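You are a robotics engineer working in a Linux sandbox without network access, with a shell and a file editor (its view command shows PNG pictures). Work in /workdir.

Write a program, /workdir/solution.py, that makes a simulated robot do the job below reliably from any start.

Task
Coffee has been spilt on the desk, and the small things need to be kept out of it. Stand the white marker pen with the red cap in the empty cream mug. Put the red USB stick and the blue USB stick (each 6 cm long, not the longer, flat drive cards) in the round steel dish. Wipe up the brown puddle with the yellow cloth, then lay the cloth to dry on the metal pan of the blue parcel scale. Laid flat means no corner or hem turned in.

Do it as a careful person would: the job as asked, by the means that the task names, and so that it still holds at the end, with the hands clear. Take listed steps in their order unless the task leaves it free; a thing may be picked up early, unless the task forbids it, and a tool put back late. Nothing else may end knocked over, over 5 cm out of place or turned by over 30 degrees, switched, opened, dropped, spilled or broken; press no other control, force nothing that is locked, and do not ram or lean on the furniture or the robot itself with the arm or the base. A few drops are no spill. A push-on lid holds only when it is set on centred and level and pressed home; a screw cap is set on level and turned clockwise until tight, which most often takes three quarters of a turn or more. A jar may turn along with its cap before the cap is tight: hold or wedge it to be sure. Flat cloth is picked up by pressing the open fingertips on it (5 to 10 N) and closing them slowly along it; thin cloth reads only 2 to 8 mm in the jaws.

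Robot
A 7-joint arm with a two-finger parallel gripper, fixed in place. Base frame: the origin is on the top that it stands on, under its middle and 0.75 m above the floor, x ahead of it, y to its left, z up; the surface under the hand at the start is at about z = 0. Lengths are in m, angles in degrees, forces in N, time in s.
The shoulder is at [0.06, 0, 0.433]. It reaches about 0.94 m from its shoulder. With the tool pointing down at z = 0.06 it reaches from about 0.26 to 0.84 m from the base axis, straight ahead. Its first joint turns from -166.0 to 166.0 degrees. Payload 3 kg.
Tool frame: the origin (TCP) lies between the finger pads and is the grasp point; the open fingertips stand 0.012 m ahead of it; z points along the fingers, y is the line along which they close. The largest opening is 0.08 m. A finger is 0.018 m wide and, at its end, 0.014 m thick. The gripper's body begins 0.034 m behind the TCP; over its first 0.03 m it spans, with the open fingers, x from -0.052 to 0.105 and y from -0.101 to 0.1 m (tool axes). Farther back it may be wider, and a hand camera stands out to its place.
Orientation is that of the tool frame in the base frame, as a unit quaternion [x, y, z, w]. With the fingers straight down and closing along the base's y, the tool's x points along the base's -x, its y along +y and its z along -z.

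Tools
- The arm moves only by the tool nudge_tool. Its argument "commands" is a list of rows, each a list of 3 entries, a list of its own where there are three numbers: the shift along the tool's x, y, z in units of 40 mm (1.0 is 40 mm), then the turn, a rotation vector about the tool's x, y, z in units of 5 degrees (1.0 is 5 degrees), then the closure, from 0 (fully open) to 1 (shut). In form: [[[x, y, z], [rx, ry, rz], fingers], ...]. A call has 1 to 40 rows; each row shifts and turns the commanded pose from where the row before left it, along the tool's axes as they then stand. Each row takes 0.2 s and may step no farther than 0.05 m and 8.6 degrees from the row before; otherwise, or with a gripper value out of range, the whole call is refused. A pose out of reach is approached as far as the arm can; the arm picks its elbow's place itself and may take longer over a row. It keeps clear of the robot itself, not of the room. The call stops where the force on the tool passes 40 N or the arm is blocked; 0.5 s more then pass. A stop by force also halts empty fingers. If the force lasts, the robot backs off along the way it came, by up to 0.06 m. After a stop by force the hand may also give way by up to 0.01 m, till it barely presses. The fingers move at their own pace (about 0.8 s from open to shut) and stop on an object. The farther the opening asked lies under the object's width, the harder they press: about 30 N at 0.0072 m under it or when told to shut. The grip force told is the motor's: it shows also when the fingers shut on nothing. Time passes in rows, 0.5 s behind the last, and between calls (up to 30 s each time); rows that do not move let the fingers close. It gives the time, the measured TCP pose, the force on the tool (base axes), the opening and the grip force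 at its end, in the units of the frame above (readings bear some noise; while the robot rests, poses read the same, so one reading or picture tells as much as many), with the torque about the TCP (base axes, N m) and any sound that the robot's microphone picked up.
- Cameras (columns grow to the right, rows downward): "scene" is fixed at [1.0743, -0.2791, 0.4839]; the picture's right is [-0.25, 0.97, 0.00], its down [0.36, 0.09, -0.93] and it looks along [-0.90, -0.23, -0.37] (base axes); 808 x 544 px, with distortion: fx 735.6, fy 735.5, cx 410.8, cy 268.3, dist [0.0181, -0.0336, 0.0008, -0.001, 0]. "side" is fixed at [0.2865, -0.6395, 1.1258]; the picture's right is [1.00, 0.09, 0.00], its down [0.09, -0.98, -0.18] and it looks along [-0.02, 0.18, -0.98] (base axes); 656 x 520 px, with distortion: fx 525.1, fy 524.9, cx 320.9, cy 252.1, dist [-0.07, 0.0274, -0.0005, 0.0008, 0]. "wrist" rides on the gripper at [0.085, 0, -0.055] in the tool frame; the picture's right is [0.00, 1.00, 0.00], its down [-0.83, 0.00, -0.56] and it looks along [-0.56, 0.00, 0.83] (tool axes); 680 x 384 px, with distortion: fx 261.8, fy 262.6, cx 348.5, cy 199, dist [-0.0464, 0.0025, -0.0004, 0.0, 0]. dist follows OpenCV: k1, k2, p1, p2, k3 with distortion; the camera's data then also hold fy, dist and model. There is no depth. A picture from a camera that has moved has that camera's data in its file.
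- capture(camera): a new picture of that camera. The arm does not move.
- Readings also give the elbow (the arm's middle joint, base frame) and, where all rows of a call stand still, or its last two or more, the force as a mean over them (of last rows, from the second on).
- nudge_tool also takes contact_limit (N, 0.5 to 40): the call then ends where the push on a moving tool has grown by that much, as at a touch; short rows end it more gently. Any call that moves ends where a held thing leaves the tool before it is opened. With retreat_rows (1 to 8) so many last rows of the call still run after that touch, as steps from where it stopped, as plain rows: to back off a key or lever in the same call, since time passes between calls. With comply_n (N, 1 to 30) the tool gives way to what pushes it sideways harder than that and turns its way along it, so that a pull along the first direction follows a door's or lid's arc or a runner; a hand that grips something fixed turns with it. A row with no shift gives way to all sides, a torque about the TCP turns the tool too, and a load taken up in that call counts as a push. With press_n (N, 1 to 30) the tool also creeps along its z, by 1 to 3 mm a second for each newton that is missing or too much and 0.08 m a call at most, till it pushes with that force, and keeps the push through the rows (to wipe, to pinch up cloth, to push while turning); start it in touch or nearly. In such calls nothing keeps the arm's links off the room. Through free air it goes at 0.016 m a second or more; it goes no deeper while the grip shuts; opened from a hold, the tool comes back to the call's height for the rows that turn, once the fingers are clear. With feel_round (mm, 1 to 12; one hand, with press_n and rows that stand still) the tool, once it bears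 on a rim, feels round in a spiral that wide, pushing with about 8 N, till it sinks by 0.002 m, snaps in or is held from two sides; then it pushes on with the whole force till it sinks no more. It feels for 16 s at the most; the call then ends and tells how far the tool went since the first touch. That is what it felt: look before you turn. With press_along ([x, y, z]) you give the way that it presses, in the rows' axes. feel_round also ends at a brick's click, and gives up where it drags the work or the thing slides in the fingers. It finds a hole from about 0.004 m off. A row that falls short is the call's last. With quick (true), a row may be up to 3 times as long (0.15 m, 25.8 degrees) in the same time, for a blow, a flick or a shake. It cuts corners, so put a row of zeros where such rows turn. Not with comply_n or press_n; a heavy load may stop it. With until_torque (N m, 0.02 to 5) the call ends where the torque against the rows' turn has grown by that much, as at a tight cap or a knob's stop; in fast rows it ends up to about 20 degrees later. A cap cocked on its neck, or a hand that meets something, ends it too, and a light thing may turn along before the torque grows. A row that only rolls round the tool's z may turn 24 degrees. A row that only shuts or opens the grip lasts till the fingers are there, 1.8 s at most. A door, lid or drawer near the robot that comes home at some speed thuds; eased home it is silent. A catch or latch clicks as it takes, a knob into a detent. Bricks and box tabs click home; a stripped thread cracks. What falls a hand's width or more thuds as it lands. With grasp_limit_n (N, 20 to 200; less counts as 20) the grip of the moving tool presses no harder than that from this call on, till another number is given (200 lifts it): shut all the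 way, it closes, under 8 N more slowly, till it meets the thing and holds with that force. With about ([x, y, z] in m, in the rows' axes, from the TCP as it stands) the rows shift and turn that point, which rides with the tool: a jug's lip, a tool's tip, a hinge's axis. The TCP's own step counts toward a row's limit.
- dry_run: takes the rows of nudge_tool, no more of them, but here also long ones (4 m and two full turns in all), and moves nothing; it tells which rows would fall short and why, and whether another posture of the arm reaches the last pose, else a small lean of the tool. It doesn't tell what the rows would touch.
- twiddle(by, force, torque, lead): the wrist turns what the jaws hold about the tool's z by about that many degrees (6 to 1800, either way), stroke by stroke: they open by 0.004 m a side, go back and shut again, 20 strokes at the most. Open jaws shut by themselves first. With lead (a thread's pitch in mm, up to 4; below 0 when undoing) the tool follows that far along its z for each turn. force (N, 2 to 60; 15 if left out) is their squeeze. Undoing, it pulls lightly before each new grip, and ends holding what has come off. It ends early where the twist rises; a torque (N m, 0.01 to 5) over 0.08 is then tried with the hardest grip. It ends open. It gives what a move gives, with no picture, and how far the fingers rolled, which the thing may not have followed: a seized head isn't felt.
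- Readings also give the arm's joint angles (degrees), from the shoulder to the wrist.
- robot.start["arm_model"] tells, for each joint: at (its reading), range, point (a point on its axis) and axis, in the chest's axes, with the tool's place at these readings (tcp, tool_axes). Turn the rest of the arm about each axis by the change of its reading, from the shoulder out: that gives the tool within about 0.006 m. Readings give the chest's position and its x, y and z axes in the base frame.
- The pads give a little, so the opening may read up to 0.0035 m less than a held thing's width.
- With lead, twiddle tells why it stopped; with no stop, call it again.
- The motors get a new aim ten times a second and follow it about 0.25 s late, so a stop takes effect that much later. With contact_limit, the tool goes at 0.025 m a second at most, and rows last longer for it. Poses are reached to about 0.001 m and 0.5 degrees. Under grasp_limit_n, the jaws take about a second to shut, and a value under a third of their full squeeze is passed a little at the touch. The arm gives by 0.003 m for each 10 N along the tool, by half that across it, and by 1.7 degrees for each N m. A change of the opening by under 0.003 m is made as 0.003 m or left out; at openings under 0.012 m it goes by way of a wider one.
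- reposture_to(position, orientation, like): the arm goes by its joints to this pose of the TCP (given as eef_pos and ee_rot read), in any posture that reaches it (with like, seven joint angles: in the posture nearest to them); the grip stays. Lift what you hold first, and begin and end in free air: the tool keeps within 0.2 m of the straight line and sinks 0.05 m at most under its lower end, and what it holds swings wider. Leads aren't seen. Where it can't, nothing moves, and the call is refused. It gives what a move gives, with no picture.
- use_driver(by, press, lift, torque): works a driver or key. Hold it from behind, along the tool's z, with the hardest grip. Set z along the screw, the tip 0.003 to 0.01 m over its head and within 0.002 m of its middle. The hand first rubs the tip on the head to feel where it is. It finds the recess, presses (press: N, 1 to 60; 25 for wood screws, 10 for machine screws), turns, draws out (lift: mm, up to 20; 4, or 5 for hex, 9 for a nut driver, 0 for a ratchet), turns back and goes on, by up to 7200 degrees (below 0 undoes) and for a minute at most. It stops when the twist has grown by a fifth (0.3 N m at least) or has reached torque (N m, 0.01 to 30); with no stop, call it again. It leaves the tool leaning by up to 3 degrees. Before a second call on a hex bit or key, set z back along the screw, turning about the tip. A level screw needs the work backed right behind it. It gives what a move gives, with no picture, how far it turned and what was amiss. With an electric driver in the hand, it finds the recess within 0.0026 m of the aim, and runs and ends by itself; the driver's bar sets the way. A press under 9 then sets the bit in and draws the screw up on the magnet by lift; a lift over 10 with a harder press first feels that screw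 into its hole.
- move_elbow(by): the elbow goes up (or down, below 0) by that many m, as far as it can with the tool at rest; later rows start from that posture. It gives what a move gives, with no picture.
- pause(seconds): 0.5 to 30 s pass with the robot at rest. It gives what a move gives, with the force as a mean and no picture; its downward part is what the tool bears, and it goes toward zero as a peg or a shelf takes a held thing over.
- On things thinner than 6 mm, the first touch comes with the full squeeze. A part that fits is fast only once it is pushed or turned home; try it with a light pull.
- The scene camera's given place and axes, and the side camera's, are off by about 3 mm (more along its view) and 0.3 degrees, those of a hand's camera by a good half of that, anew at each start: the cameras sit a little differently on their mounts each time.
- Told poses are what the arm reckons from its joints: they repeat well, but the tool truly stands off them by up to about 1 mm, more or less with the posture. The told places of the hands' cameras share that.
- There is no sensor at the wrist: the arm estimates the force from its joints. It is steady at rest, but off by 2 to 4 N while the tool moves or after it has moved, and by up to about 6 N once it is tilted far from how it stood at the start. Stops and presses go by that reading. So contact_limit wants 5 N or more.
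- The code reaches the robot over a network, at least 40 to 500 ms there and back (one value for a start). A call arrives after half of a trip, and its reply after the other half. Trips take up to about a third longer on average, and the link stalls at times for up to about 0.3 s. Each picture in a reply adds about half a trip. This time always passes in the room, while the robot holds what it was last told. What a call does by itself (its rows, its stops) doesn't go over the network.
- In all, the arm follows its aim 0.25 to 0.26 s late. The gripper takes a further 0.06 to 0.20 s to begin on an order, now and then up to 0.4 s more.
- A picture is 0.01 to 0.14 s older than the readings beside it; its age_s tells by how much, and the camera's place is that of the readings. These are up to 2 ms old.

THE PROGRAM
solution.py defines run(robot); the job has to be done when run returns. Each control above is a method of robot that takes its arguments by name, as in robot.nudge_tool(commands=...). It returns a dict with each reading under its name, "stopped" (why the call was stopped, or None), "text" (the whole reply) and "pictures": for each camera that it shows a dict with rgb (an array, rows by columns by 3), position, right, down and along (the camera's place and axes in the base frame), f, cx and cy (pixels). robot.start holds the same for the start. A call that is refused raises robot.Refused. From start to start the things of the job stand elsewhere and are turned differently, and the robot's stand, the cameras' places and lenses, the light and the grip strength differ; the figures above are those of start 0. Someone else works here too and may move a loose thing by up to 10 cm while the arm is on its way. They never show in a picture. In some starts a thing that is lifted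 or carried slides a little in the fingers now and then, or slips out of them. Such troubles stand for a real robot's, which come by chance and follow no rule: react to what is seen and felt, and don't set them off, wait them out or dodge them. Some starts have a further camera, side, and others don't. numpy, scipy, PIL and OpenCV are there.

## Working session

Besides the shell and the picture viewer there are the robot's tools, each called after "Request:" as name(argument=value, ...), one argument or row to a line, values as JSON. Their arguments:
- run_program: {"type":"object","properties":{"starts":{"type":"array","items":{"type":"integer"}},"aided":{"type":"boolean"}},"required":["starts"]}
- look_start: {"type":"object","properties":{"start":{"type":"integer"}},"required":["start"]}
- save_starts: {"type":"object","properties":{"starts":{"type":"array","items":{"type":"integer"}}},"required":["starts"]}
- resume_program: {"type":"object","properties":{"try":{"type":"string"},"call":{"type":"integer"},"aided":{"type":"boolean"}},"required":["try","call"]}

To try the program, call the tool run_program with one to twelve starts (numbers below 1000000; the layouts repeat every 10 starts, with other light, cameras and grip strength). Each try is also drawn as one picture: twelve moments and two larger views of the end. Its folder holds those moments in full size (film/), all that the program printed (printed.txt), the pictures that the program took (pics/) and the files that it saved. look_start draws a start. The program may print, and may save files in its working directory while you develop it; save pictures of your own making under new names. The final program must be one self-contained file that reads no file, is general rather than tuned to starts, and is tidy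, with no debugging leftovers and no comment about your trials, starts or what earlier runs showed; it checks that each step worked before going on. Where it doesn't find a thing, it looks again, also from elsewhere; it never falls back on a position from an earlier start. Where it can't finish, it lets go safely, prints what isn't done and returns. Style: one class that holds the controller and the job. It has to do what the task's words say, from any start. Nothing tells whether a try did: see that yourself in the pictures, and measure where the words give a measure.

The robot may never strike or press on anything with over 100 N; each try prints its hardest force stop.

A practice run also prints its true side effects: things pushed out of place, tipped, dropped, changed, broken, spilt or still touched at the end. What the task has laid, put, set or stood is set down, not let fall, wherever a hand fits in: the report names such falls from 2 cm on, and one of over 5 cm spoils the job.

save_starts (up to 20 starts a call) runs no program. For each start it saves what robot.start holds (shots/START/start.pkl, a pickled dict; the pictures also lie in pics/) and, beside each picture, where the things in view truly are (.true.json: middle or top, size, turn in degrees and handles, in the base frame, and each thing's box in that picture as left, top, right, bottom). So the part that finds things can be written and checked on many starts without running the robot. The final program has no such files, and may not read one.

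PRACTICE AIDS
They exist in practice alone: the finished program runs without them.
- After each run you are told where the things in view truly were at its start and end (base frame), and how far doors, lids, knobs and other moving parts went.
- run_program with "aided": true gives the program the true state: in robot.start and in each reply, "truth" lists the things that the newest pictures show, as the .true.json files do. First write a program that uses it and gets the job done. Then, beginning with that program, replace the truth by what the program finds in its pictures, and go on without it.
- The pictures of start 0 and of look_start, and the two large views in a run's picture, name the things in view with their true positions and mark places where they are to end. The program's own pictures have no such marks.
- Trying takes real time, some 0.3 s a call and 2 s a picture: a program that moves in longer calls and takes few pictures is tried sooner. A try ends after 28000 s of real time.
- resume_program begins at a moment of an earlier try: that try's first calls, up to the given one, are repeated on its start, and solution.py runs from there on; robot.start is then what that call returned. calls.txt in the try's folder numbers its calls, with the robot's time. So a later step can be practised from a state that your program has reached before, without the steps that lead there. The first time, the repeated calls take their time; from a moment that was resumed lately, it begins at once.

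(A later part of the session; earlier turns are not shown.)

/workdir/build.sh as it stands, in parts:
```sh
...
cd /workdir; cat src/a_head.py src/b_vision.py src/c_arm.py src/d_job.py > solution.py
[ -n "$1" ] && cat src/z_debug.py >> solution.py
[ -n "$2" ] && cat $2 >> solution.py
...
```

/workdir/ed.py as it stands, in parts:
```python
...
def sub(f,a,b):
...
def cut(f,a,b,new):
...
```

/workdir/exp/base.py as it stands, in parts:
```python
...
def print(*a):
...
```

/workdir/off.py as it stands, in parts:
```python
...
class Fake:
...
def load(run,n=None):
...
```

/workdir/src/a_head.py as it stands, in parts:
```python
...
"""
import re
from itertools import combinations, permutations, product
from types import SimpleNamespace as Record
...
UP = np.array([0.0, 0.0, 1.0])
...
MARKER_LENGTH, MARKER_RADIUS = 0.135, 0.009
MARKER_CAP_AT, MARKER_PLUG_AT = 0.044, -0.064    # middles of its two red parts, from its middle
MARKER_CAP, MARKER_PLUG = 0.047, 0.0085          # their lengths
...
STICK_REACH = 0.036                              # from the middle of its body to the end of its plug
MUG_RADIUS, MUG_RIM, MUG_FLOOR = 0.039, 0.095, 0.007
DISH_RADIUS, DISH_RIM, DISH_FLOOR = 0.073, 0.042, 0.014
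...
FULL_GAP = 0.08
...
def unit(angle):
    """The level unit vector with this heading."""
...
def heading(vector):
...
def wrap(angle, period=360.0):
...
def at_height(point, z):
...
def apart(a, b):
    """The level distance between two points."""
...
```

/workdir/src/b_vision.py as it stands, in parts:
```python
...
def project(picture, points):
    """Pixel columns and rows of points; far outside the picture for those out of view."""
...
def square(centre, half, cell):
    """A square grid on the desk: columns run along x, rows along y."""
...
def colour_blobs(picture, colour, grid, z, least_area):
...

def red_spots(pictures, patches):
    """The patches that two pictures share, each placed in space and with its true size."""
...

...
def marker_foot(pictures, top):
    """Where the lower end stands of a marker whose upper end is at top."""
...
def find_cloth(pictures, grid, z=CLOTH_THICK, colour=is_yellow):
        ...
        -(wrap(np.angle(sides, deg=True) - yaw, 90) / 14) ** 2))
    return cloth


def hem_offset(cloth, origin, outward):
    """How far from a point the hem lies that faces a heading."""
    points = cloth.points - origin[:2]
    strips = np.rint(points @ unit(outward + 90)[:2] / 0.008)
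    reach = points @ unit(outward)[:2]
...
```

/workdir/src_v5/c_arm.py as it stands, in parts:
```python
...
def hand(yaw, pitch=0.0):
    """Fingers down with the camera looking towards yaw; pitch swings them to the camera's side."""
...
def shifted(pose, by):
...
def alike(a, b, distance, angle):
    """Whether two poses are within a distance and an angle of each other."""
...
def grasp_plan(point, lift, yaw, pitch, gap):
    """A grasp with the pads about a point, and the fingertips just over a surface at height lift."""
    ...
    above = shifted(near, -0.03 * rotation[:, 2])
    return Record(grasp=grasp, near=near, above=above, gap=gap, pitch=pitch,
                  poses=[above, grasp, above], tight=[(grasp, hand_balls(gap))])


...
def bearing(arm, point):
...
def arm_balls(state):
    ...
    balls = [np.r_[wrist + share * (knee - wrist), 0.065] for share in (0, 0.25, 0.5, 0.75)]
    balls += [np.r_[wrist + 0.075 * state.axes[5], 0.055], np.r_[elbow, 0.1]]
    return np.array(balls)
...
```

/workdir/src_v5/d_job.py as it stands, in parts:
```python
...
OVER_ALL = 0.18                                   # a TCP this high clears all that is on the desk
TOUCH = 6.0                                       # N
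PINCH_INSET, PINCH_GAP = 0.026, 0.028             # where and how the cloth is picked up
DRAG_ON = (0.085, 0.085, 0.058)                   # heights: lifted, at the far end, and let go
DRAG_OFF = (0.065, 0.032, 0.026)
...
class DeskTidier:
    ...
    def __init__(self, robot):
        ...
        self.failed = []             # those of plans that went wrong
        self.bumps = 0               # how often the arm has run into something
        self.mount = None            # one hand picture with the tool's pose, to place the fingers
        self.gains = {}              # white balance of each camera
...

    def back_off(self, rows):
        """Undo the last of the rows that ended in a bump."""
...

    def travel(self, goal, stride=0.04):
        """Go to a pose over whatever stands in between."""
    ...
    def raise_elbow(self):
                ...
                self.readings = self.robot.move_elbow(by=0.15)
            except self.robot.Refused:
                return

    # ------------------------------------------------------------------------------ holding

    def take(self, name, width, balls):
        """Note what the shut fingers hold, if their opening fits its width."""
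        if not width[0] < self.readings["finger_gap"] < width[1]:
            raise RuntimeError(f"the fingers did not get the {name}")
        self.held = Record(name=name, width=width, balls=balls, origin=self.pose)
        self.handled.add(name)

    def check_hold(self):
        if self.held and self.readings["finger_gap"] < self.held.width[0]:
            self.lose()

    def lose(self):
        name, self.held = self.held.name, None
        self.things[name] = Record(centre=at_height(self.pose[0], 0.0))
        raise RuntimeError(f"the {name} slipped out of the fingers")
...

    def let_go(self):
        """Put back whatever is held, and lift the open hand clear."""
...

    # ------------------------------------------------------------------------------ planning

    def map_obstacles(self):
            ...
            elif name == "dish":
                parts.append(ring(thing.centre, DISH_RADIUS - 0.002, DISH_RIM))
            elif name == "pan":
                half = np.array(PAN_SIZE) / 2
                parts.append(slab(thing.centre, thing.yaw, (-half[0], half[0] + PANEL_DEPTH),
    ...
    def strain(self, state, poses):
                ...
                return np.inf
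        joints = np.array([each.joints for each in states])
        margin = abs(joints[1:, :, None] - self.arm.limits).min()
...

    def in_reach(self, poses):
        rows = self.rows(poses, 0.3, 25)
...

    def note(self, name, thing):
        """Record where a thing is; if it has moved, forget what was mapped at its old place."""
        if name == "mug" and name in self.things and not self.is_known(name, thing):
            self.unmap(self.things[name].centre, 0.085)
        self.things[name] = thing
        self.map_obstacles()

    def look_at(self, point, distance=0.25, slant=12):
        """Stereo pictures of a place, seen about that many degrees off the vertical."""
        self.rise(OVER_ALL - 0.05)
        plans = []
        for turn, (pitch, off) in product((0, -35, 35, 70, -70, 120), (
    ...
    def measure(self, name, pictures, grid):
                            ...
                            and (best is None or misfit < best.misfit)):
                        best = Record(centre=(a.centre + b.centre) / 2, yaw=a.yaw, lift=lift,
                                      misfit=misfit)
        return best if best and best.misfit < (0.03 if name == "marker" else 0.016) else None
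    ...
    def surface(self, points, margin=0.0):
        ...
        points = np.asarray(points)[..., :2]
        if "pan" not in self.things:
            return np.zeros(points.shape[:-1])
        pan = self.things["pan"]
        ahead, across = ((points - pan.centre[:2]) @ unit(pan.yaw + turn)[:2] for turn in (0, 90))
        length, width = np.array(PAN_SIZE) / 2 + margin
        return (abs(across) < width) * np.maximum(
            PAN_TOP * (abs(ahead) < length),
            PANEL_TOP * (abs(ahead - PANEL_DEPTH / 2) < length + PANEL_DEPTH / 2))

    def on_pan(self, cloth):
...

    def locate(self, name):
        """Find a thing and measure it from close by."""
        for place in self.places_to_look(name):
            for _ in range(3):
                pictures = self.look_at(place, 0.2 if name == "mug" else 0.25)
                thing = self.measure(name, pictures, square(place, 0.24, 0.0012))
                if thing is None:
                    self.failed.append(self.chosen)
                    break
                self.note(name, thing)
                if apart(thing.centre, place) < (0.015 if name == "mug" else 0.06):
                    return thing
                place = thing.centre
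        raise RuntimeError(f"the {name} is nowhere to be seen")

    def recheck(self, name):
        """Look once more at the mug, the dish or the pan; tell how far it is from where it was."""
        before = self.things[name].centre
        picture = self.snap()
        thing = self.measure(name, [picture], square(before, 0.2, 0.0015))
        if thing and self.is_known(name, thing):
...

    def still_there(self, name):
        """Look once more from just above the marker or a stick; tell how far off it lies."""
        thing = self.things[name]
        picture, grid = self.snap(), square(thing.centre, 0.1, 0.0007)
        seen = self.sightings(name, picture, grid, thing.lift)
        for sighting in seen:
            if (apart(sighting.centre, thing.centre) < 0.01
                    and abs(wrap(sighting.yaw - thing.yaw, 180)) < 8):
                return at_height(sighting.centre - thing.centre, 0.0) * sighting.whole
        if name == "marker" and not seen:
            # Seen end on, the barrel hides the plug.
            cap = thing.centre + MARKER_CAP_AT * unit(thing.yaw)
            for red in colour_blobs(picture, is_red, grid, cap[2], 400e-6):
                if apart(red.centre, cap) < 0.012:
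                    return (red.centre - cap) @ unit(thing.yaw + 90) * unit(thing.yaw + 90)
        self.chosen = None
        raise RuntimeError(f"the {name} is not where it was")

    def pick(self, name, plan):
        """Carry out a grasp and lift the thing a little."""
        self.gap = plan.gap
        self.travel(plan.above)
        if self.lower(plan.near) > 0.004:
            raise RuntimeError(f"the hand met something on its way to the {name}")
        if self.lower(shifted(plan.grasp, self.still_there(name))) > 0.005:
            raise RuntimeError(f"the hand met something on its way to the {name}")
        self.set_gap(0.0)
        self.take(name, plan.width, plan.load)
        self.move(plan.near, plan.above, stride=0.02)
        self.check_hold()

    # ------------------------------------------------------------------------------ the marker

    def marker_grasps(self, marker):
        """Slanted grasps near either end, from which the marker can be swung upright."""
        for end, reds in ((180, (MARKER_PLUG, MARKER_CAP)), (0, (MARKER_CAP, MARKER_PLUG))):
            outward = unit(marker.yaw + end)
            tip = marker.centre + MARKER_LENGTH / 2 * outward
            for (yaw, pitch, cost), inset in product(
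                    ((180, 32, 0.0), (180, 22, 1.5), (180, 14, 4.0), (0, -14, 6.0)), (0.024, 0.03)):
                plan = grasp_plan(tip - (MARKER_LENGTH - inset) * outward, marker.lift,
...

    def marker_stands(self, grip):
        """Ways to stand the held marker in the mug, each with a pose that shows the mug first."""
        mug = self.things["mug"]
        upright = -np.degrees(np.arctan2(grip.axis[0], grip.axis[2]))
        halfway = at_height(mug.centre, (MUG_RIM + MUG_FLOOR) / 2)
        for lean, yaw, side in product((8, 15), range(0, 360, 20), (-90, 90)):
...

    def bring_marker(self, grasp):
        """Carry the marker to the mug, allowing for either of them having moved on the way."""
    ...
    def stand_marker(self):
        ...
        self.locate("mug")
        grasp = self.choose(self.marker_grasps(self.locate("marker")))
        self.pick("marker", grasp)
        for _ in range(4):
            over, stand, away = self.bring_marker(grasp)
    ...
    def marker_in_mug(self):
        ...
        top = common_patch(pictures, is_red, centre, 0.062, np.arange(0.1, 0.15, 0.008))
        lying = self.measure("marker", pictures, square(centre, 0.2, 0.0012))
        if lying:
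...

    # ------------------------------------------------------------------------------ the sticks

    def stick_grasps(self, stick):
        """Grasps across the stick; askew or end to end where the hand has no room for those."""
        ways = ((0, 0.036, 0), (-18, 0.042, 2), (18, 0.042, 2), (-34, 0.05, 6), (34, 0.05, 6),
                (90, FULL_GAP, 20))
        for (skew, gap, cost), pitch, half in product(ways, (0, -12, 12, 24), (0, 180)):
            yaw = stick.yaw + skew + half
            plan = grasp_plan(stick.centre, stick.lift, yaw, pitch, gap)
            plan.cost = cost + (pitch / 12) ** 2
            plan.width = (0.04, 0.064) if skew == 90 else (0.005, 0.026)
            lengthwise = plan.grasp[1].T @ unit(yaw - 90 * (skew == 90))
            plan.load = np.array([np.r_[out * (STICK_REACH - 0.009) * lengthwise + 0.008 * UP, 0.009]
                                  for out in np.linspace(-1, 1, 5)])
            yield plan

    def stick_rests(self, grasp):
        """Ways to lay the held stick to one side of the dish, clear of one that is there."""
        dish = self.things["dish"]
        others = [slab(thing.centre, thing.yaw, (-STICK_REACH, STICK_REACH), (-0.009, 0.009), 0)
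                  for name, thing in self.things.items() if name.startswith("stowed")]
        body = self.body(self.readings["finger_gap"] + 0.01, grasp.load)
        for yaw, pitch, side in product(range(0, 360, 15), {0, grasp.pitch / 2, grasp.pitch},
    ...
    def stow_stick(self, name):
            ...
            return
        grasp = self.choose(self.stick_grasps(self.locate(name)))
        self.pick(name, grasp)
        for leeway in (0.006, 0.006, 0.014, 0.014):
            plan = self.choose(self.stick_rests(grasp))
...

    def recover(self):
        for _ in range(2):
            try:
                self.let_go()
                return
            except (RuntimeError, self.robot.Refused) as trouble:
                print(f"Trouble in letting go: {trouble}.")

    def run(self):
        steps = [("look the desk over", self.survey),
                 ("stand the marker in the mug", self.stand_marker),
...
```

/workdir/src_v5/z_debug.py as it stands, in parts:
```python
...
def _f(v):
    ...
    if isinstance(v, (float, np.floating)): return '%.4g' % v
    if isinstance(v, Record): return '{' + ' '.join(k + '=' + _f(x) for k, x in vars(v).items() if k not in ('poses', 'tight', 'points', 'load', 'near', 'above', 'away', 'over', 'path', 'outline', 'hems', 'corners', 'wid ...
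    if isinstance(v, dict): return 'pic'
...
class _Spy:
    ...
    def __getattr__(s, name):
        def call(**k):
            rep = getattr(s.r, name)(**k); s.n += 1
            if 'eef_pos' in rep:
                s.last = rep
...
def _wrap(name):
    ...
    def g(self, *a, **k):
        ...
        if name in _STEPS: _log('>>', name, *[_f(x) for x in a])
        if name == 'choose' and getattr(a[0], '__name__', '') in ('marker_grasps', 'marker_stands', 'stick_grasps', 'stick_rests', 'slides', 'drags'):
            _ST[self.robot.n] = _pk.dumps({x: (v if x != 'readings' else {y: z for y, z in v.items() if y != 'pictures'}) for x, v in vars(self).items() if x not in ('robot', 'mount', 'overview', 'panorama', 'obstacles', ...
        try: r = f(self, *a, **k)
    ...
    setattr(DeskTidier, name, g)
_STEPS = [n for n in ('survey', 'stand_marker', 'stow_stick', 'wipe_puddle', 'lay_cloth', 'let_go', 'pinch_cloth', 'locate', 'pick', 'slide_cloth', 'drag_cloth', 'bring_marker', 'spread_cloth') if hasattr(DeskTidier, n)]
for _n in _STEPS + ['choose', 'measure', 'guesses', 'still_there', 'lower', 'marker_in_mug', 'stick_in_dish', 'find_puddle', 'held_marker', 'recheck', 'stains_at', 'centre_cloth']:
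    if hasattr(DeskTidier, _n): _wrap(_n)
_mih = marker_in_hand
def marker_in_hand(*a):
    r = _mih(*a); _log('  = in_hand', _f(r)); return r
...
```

```bash
cd /workdir && cat > /tmp/e.py <<'E'
from ed import *
# ---- vision
cut(V,"def red_spots(","def marker_in_hand(",'''def shared_patches(pictures, patches):
    """The patches that two pictures have in common, each placed in space and with its true area."""
    eye, lens = (np.asarray(picture["position"], float) for picture in pictures)
    for a, b in product(*patches):
        rays = np.c_[a.centre - eye, lens - b.centre]
        shares = np.linalg.lstsq(rays, lens - eye, rcond=None)[0]
        point, miss = eye + shares[0] * rays[:, 0], np.linalg.norm(rays @ shares - lens + eye)
        if (a.whole and b.whole and miss < 0.0025 and -0.012 < point[2] < 0.15
                and abs(np.log(a.area / b.area)) < 0.7):
            yield Record(centre=point, yaw=a.yaw, area=a.area * shares[0] ** 2, miss=miss)


def triangulate_marker(pictures, grid):
    """The marker, level or not, from where pairs of pictures put its cap and its plug."""
    reds = [colour_blobs(picture, is_red, grid, MARKER_RADIUS, 25e-6) for picture in pictures]
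    found = []
    for pair, patches in zip(combinations(pictures, 2), combinations(reds, 2)):
        for cap, plug in permutations(shared_patches(pair, patches), 2):
            span = cap.centre - plug.centre
            miss = abs(np.linalg.norm(span) - (MARKER_CAP_AT - MARKER_PLUG_AT))
            if (miss > 0.011 or plug.area > 0.8 * cap.area or not 300e-6 < cap.area < 1500e-6
                    or abs(wrap(heading(span) - cap.yaw, 180)) > 25 + 1000 * abs(span[2])):
                continue
            line = project(pair[0], plug.centre + np.linspace(0.1, 1.1, 30)[:, None] * span)
            green = cv2.remap(pair[0]["image"], line.astype(np.float32)[None], None,
                              cv2.INTER_LINEAR)[0, :, 1]
            if np.percentile(green[:18], 25) > min(45, 1.7 * np.median(green[-7:])):
                found.append((miss + cap.miss + plug.miss, np.array([cap.centre, plug.centre])))
    if not found:
        return None
    _, best = min(found, key=lambda entry: entry[0])
    cap, plug = np.median([ends for _, ends in found if abs(ends - best).max() < 0.02], axis=0)
    axis = (cap - plug) / np.linalg.norm(cap - plug)
    centre = (cap + plug - (MARKER_CAP_AT + MARKER_PLUG_AT) * axis) / 2
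    return Record(centre=centre, axis=axis, yaw=heading(axis), lift=centre[2] - MARKER_RADIUS,
                  top=max(cap[2], plug[2]))


''')
# ---- arm
sub(C,'''    return Record(grasp=grasp, near=near, above=above, gap=gap, pitch=pitch,
                  poses=[above, grasp, above], tight=[(grasp, hand_balls(gap))])''','''    return Record(grasp=grasp, near=near, above=above, gap=gap, pitch=pitch,
                  poses=[above, grasp, above], tight=[(grasp, hand_balls(gap))],
                  tips=placed(hand_balls(gap)[[0, 2]], grasp))''')
sub(C,"np.r_[elbow, 0.1]]","np.r_[elbow, 0.11]]")
# ---- job
sub(J,'''        self.bumps = 0               # how often the arm has run into something
''','''        self.stubs = []              # places where the fingertips could not come down
        self.trail = [self.pose]     # the poses of the last move
        self.bumps = 0               # how often the arm has run into something
''')
sub(J,'''                self.back_off(part[:int((re.findall(r"row (\\d+)", stop) or [1])[0])])
''','''                self.back_off()
''')
sub(A,"import re\n","")
cut(J,"    def back_off(","    def travel(",'''    def back_off(self):
        """Go back a little along the way that ended in a bump."""
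        self.bumps += 1
        position, rotation = self.pose
        here = np.argmin([np.linalg.norm(p - position) + 0.1 * np.linalg.norm(r - rotation)
                          for p, r in self.trail])
        rows = self.rows([self.trail[max(here - 2, 0)]], 0.02, 8.0)
        self.readings = self.robot.nudge_tool(commands=rows)

    def move(self, *poses, stride=0.04, turn=8.0, **options):
        self.trail = [self.pose, *along(self.arm, [self.pose, *poses], 0.02, 5.0)]
        return self.send(self.rows(poses, stride, turn), **options)

''')
sub(J,'''            except self.robot.Refused:
                return

    # ------------------------------------------------------------------------------ holding
''','''            except self.robot.Refused:
                return

    def unwind(self):
        """Work near the base winds up the shoulder or the wrist; undo that in the open."""
        position, rotation = self.pose
        home = at_height(self.arm.shoulder, 0.3) + 0.42 * unit(self.toward)
        swing = Rotation.from_euler("z", self.toward - bearing(self.arm, position), degrees=True)
        self.move(*self.route(self.pose, (home, swing.as_matrix() @ rotation), self.body()))
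        try:
            self.readings = self.robot.reposture_to(
                position=home.tolist(), like=[self.toward, 0, 0, 148, 0, 40, 0],
                orientation=Rotation.from_matrix(hand(self.toward)).as_quat().tolist())
        except self.robot.Refused:
            return
        self.check_hold()

    # ------------------------------------------------------------------------------ holding
''')
sub(J,'''        self.held = Record(name=name, width=width, balls=balls, origin=self.pose)
''','''        self.held = Record(name=name, width=width, balls=balls,
                           origin=None if name == "cloth" else self.pose)
''')
cut(J,"    def let_go(","    # ------------------------------------------------------------------------------ planning",'''    def let_go(self, pose=None):
        """Set down whatever is held, at a pose or else right below, and lift the open hand clear."""
        if self.held:
            position, rotation = self.pose
            pose = pose or (at_height(position, self.surface(position, 0.04) + 0.024), rotation)
            if apart(position, pose[0]) > 0.025:
                self.rise(0.24 if self.held.name == "marker" else OVER_ALL)
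                below = pose[0][2] - placed(self.held.balls, pose)[:, 2].min()
                self.travel(shifted(pose, (0.03 + below) * UP), stride=0.03)
            self.lower(pose, expected=0.006)
        if self.gap < PINCH_GAP:
            self.release(0.02)
        self.rise()

''')
sub(J,'''                parts.append(ring(thing.centre, DISH_RADIUS - 0.002, DISH_RIM))
''','''                parts.append(ring(thing.centre, DISH_RADIUS - 0.002, DISH_RIM))
                parts.append(ring(thing.centre, DISH_RADIUS - 0.015, DISH_FLOOR - 0.003))
''')
cut(J,"        joints = np.array([each.joints for each in states])","    def in_reach(",'''        balls = np.vstack([arm_balls(each) for each in states[1:]])
        if self.clearances(balls).min() < min(self.clearances(arm_balls(state)).min(), 0) - 0.008:
            return np.inf
        joints = np.array([each.joints for each in states])
        margin = abs(joints[1:, :, None] - self.arm.limits).min()
        stretch = max(48 - joints[1:, 3].min(), 0)
        return (self.crowding(balls) + abs(np.diff(joints, axis=0)).sum() / 400
                + max(12 - margin, 0) / 3 + stretch / 4)

    def choose(self, plans):
        """The best plan that the arm can carry out, shunning those like one that has failed.

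        A plan has a cost of its own, the poses to go through, and those among them (tight, each
        with the balls that are then at the tool) at which the hand has to fit in.
        """
        plans = list(plans)
        for plan in plans:
            plan.cost += sum(self.crowding(placed(body, pose)) for pose, body in plan.tight)
            plan.cost += sum(2.0 for pose in self.failed if alike(pose, plan.poses[-1], 0.02, 15))
        plan = self.cheapest(plans) if abs(self.readings["joint angles"][2]) < WOUND_UP else None
        if plan is None:
            self.unwind()
            plan = self.cheapest(plans)
        if plan is None:
            raise RuntimeError("the arm cannot get there")
        self.chosen = plan.poses[-1]
        return plan

    def cheapest(self, plans):
        """The plan that costs least once the strain on the arm is added; None if all are beyond it."""
        waiting, ready, refused = sorted(plans, key=lambda plan: -plan.cost), [], 0
        start = posture(self.arm, np.array(self.readings["joint angles"]))
        while (waiting or ready) and refused < 30:
            if waiting and (not ready or waiting[-1].cost + 0.5 < ready[-1].total):
                plan = waiting.pop()
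                plan.total = plan.cost + self.strain(start, plan.poses)
                if np.isfinite(plan.total):
                    ready = sorted([*ready, plan], key=lambda each: -each.total)
                continue
            plan = ready.pop()
            if self.in_reach(plan.poses):
                return plan
            refused += 1
        return None

''')
sub(J,'''TOUCH = 6.0                                       # N
''','''TOUCH = 6.0                                       # N
WOUND_UP = 55                                     # the most that the upper arm may stay rolled
''')
sub(J,'''            return cloth
        best = None
''','''            return cloth
        if name == "marker":
            marker = triangulate_marker(pictures, grid)
            if marker and marker.top > self.surface(marker.centre) + 2.6 * MARKER_RADIUS:
                return marker
        best = None
''')
sub(J,'''                        best = Record(centre=(a.centre + b.centre) / 2, yaw=a.yaw, lift=lift,
                                      misfit=misfit)''','''                        best = Record(centre=(a.centre + b.centre) / 2, axis=unit(a.yaw),
                                      yaw=a.yaw, lift=lift, misfit=misfit)''')
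cut(J,"    def note(self","    def look_at(",'''    def note(self, name, thing):
        """Record where a thing is. Neither the marker nor the mug's old place is an obstacle."""
        if name == "mug" and name in self.things and not self.is_known(name, thing):
            self.unmap(self.things[name].centre, 0.085)
        if name == "marker":
            for out in np.linspace(-0.5, 0.5, 12) * MARKER_LENGTH:
                self.unmap(thing.centre + out * thing.axis, 0.017)
        self.things[name] = thing
        self.map_obstacles()

''')
cut(J,"    def locate(self","    def recheck(",'''    def locate(self, name):
        """Find a thing and measure it from close by, from the far side if the near one hides it."""
        for place in self.places_to_look(name):
            slant = 12
            for _ in range(4):
                pictures = self.look_at(place, 0.2 if name == "mug" else 0.25, slant)
                thing = self.measure(name, pictures, square(place, 0.24, 0.0012))
                if thing is None:
                    self.failed.append(self.chosen)
                    if slant < 0:
                        break
                    slant = -18
                    continue
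                self.note(name, thing)
                if apart(thing.centre, place) < (0.015 if name == "mug" else 0.06):
                    return thing
                place = thing.centre
        raise RuntimeError(f"the {name} is nowhere to be seen")

''')
cut(J,"    def still_there(","    def marker_stands(",'''    def still_there(self, name):
        """Look once more from just above the marker or a stick; tell how far off it lies."""
        thing = self.things[name]
        picture, grid = self.snap(), square(thing.centre, 0.1, 0.0007)
        seen = [] if thing.axis[2] else self.sightings(name, picture, grid, thing.lift)
        for sighting in seen:
            if (apart(sighting.centre, thing.centre) < 0.01
                    and abs(wrap(sighting.yaw - thing.yaw, 180)) < (8 if name == "marker" else 15)):
                return at_height(sighting.centre - thing.centre, 0.0) * sighting.whole
        if name == "marker" and not seen:
            # Seen end on, the barrel hides the plug.
            cap = thing.centre + MARKER_CAP_AT * thing.axis
            for red in colour_blobs(picture, is_red, grid, cap[2], 300e-6):
                if apart(red.centre, cap) < 0.012:
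                    return (red.centre - cap) @ unit(thing.yaw + 90) * unit(thing.yaw + 90)
        self.chosen = None
        raise RuntimeError(f"the {name} is not where it was")

    def pick(self, name, grasps):
        """Find a thing, take it by the best of the grasps and lift it a little; tell which."""
        plans = list(grasps(self.locate(name)))
        for plan in plans:
            if self.clearances(plan.tips).min() < 0 or any(
                    apart(tip, stub) < 0.007 for tip, stub in product(plan.tips, self.stubs)):
                plan.cost += 25
        plan = self.choose(plans)
        self.gap = plan.gap
        self.travel(plan.above)
        if (self.lower(plan.near) > 0.004
                or self.lower(shifted(plan.grasp, self.still_there(name))) > 0.005):
            self.stubs.extend(plan.tips)
            raise RuntimeError(f"the hand met something on its way to the {name}")
        self.set_gap(0.0)
        self.take(name, plan.width, plan.load)
        self.move(plan.near, plan.above, stride=0.02)
        self.check_hold()
        return plan

    # ------------------------------------------------------------------------------ the marker

    def marker_grasps(self, marker):
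        """Grasps across the marker. Only a slanted one near an end can swing it upright."""
        ends = ((-1, (MARKER_PLUG, MARKER_CAP)), (1, (MARKER_CAP, MARKER_PLUG)))
        insets = ((0.024, 0), (0.03, 1), (0.015, 4), (0.046, 0), (0.064, 0))
        for (end, reds), (inset, cost), gap, half, pitch in product(
                ends, insets, (0.042, 0.028), (0, 180), (32, 22, 14, 0, -14)):
            outward = end * marker.axis
            tip = marker.centre + MARKER_LENGTH / 2 * outward
            point = tip - (MARKER_LENGTH - inset) * outward
            lift = max(point[2] - MARKER_RADIUS - 0.003, self.surface(point))
            plan = grasp_plan(point, lift, marker.yaw + half, pitch, gap)
            position, rotation = plan.grasp
            grip = Record(tip=rotation.T @ (tip - position), axis=rotation.T @ outward, reds=reds)
            plan.grip, plan.width, plan.load = grip, (0.012, 0.026), marker_balls(grip)
            swing = heading(grip.axis[[2, 0]])
            plan.upends = inset <= 0.03 and abs(swing) < 77
            plan.cost = cost + 3 * (gap < 0.04)
            if plan.upends:
                plan.cost += np.interp(swing, (-76, 0, 58, 68, 76), (6, 0, 0, 1.5, 4)) + (end > 0)
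            else:
                plan.cost += 10 + abs(pitch) / 30 - 20 * inset
            yield plan

''')
sub(J,"        upright = -np.degrees(np.arctan2(grip.axis[0], grip.axis[2]))\n","        upright = -heading(grip.axis[[2, 0]])\n")
sub(J,'''    def bring_marker(''','''    def marker_rests(self, grip):
        """Ways to lay the held marker on the pan, where there is room to take it by an end."""
        middle = self.things["pan"].centre + MARKER_RADIUS * UP
        pitch = wrap(90 - heading(grip.axis[[2, 0]]), 180)
        for turn in range(0, 360, 30):
            rotation = hand(bearing(self.arm, middle) + turn, pitch)
            rest = (middle - rotation @ (grip.tip - MARKER_LENGTH / 2 * grip.axis), rotation)
            yield Record(cost=3 * abs(unit(turn)[1]), poses=[shifted(rest, 0.05 * UP), rest],
                         tight=[(rest, hand_balls(0.04)[4:])])

    def bring_marker(''')
sub(J,'''        grasp = self.choose(self.marker_grasps(self.locate("marker")))
        self.pick("marker", grasp)
''','''        if "pan" not in self.things:
            self.locate("pan")
        grasp = self.pick("marker", self.marker_grasps)
        if not grasp.upends:
            self.let_go(self.choose(self.marker_rests(grasp.grip)).poses[-1])
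            self.things["marker"] = Record(centre=self.things["pan"].centre)
            grasp = self.pick("marker", lambda marker: (
                plan for plan in self.marker_grasps(marker) if plan.upends))
''')
cut(J,'''        lying = self.measure("marker", pictures''',"    # ------------------------------------------------------------------------------ the sticks",'''        marker = self.measure("marker", pictures, square(centre, 0.2, 0.0012))
        if marker and (apart(marker.centre, centre) > MUG_RADIUS or marker.centre[2] > MUG_RIM):
            self.note("marker", marker)
            return False
        if not top or apart(marker_foot(pictures, top.centre), centre) > MUG_RADIUS + MARKER_RADIUS:
            return False
        self.note("standing marker", top)
        return True

''')
cut(J,"    def stick_grasps(","    def stick_rests(",'''    def stick_grasps(self, stick):
        """Grasps across the stick's middle; off it, askew or end to end where there is no room."""
        ways = [(skew, gap, aside, cost + 300 * abs(aside))
                for (skew, gap, cost), aside in product(
                    ((0, 0.036, 0), (0, 0.028, 3), (-18, 0.042, 2), (18, 0.042, 2),
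                     (-34, 0.05, 6), (34, 0.05, 6)), (0, -0.012, 0.012))]
        ways += [(90, FULL_GAP, aside, 20 + 300 * abs(aside)) for aside in (0, -0.005, 0.005)]
        for (skew, gap, aside, cost), pitch, half in product(ways, (0, -12, 12, 24), (0, 180)):
            yaw, endwise = stick.yaw + skew, 90 * (skew == 90)
            point = stick.centre + aside * unit(stick.yaw + endwise)
            plan = grasp_plan(point, stick.lift, yaw + half, pitch, gap)
            plan.cost = cost + (pitch / 12) ** 2
            plan.width = (0.04, 0.064) if endwise else (0.005, 0.026)
            # The closing fingers turn the stick square to themselves.
            position, rotation = plan.grasp
            line = np.linspace(-1, 1, 5)[:, None] * (STICK_REACH - 0.009) * unit(yaw - endwise)
            plan.load = np.c_[(point - aside * unit(yaw) + line - position) @ rotation, [0.009] * 5]
            yield plan

''')
sub(J,'''        grasp = self.choose(self.stick_grasps(self.locate(name)))
        self.pick(name, grasp)
''','''        grasp = self.pick(name, self.stick_grasps)
''')
cut(J,"    def recover(","    def run(self)",'''    def recover(self):
        """Put back what is held; failing that, set it down where the hand is."""
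        for pose in (self.held and self.held.origin, None):
            try:
                self.let_go(pose)
                return
            except (RuntimeError, self.robot.Refused) as trouble:
                print(f"Trouble in letting go: {trouble}.")

''')
D='src/z_debug.py'
sub(D,"""        if name == 'choose' and getattr(a[0], '__name__', '') in ('marker_grasps', 'marker_stands', 'stick_grasps', 'stick_rests', 'slides', 'drags'):""","""        if name in ('marker_grasps', 'marker_stands', 'stick_grasps', 'stick_rests', 'slides', 'drags', 'marker_rests'):""")
sub(D,"""'fn': a[0].__name__, 'args': {x: v for x, v in a[0].gi_frame.f_locals.items() if x != 'self'}})""","""'fn': name, 'args': dict(enumerate(a))})
            return f(self, *a, **k)""")
sub(D,"""'bring_marker', 'spread_cloth')""","""'bring_marker', 'spread_cloth', 'unwind')""")
sub(D,"""'stains_at', 'centre_cloth']""","""'stains_at', 'marker_grasps', 'marker_stands', 'stick_grasps', 'stick_rests', 'slides', 'drags', 'marker_rests']""")
sub(D,"'trail', 'peek')","'trail', 'peek', 'tips')")
sub(D,"""            rep = getattr(s.r, name)(**k); s.n += 1
""","""            try: rep = getattr(s.r, name)(**k); s.n += 1
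            except s.Refused as e: _log('!! REFUSED', name, str(e)[:250]); raise
""")
E
python3 - < /tmp/e.py && ./build.sh && cat > t11.py <<'E'
"replan recorded choices with the current code; print those that differ from the log"
import glob,re,pickle,sys,time,numpy as np,solution as S
from off import Fake
def f(p): return '%s y%d t%d'%(str((p[0]*1000).round().astype(int).tolist()).replace(' ',''),S.heading(p[1][:,1])-90,np.degrees(np.arcsin(p[1][2,0])))
n=0
for g in sys.argv[1:]:
  for d in sorted(glob.glob('runs/'+g)):
    s=int(d.split('start')[1]); st=pickle.load(open(f'shots/{s%10}/start.pkl','rb'))
    T=pickle.load(open(d+'/states.pkl','rb')); L=open(d+'/log.txt').read()
    for k in T:
        D=pickle.loads(T[k]); j=S.DeskTidier(Fake(st)); j.__dict__.update(D); obs=D['obs'].astype(float)
        if 'dish' in j.things: obs=np.vstack([obs,S.ring(j.things['dish'].centre,.058,.011)])
        j.obstacles=S.cKDTree(obs); a=list(D['args'].values()); j.unwind=lambda:print('UNWIND',d,k)
        if 'grasps' in D['fn'] and not hasattr(a[0],'axis'): a[0].axis=S.unit(a[0].yaw)
        t=time.time(); P=list(getattr(j,D['fn'])(*a))
        if 'grasps' in D['fn']:
            for p in P: p.cost+=25*(j.clearances(p.tips).min()<0)
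        try: p=j.choose(P)
        except RuntimeError as e: print(d,k,D['fn'],e); continue
        key=[x for x in ('grasp','stand','rest','start') if hasattr(p,x)][0]
        old=re.search(r'#%d .*?= choose (.*?)\n'%k,L,re.S)[1]; n+=1
        o=re.search(key+r'=<(.*?)>',old)[1]; new=f(getattr(p,key))
        v=lambda x:np.array([int(i) for i in re.findall(r'-?\d+',x)])
        if abs(v(o)-v(new)).max()>3: print(d[5:],k,D['fn'],o,re.findall(r'(?:cost|total)=([\d.]+)',old)[-1],'->',new,getattr(p,'gap',''),getattr(p,'upends',''),round(p.total,1),'%.1fs'%(time.time()-t))
print(n)
E
python3 t11.py '017*' '018*'
```

```text
017_start40 90 stick_rests [132,-366,28] y90 t0 6.246 -> [149,-344,28] y15 t0   6.2 0.0s
017_start41 138 stick_rests [374,-231,28] y15 t0 6.133 -> [379,-229,28] y30 t0   6.1 0.0s
017_start43 102 stick_grasps [596,231,16] y-169 t24 18.98 -> [585,237,16] y-185 t24 0.042  18.4 0.0s
017_start43 109 stick_rests [504,85,39] y75 t0 6.25 -> [502,80,39] y59 t0   6.2 0.1s
017_start45 145 stick_rests [418,21,28] y30 t0 6.613 -> [412,19,28] y15 t0   6.6 0.0s
017_start48 161 stick_rests [320,-284,28] y0 t0 4.596 -> [331,-281,28] y30 t0   4.6 0.0s
017_start49 91 stick_rests [343,-266,34] y-105 t0 6.329 -> [304,-243,34] y-135 t0   6.4 0.1s
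UNWIND runs/017_start49 159
UNWIND runs/017_start49 173
UNWIND runs/017_start49 187
UNWIND runs/017_start49 217
UNWIND runs/017_start49 231
UNWIND runs/017_start49 245
UNWIND runs/017_start49 262
UNWIND runs/018_start48 94
018_start50 168 slides [455,-511,16] y-89 t0 3.966 -> [466,-522,16] y-29 t-9   4.0 0.2s
018_start51 121 stick_rests [360,-235,31] y-30 t6 6.217 -> [359,-234,34] y-30 t0   6.3 0.1s
018_start53 86 stick_grasps [597,230,15] y9 t-12 15.22 -> [586,236,15] y-6 t-12 0.042  14.7 0.0s
018_start53 93 stick_rests [503,83,34] y-105 t0 6.285 -> [487,67,34] y15 t0   6.1 0.1s
018_start54 93 stick_rests [358,-229,34] y-30 t0 6.321 -> [354,-225,34] y-45 t0   6.3 0.1s
018_start59 91 stick_rests [343,-272,31] y-120 t6 6.102 -> [303,-249,31] y-120 t6   6.2 0.1s
298
```

```bash
cd /workdir && sed -i 's/cost + 300 \* abs(aside))/cost + 500 * abs(aside))/' src/d_job.py && ./build.sh debug exp/f1.py
```

```text
(no output)
```

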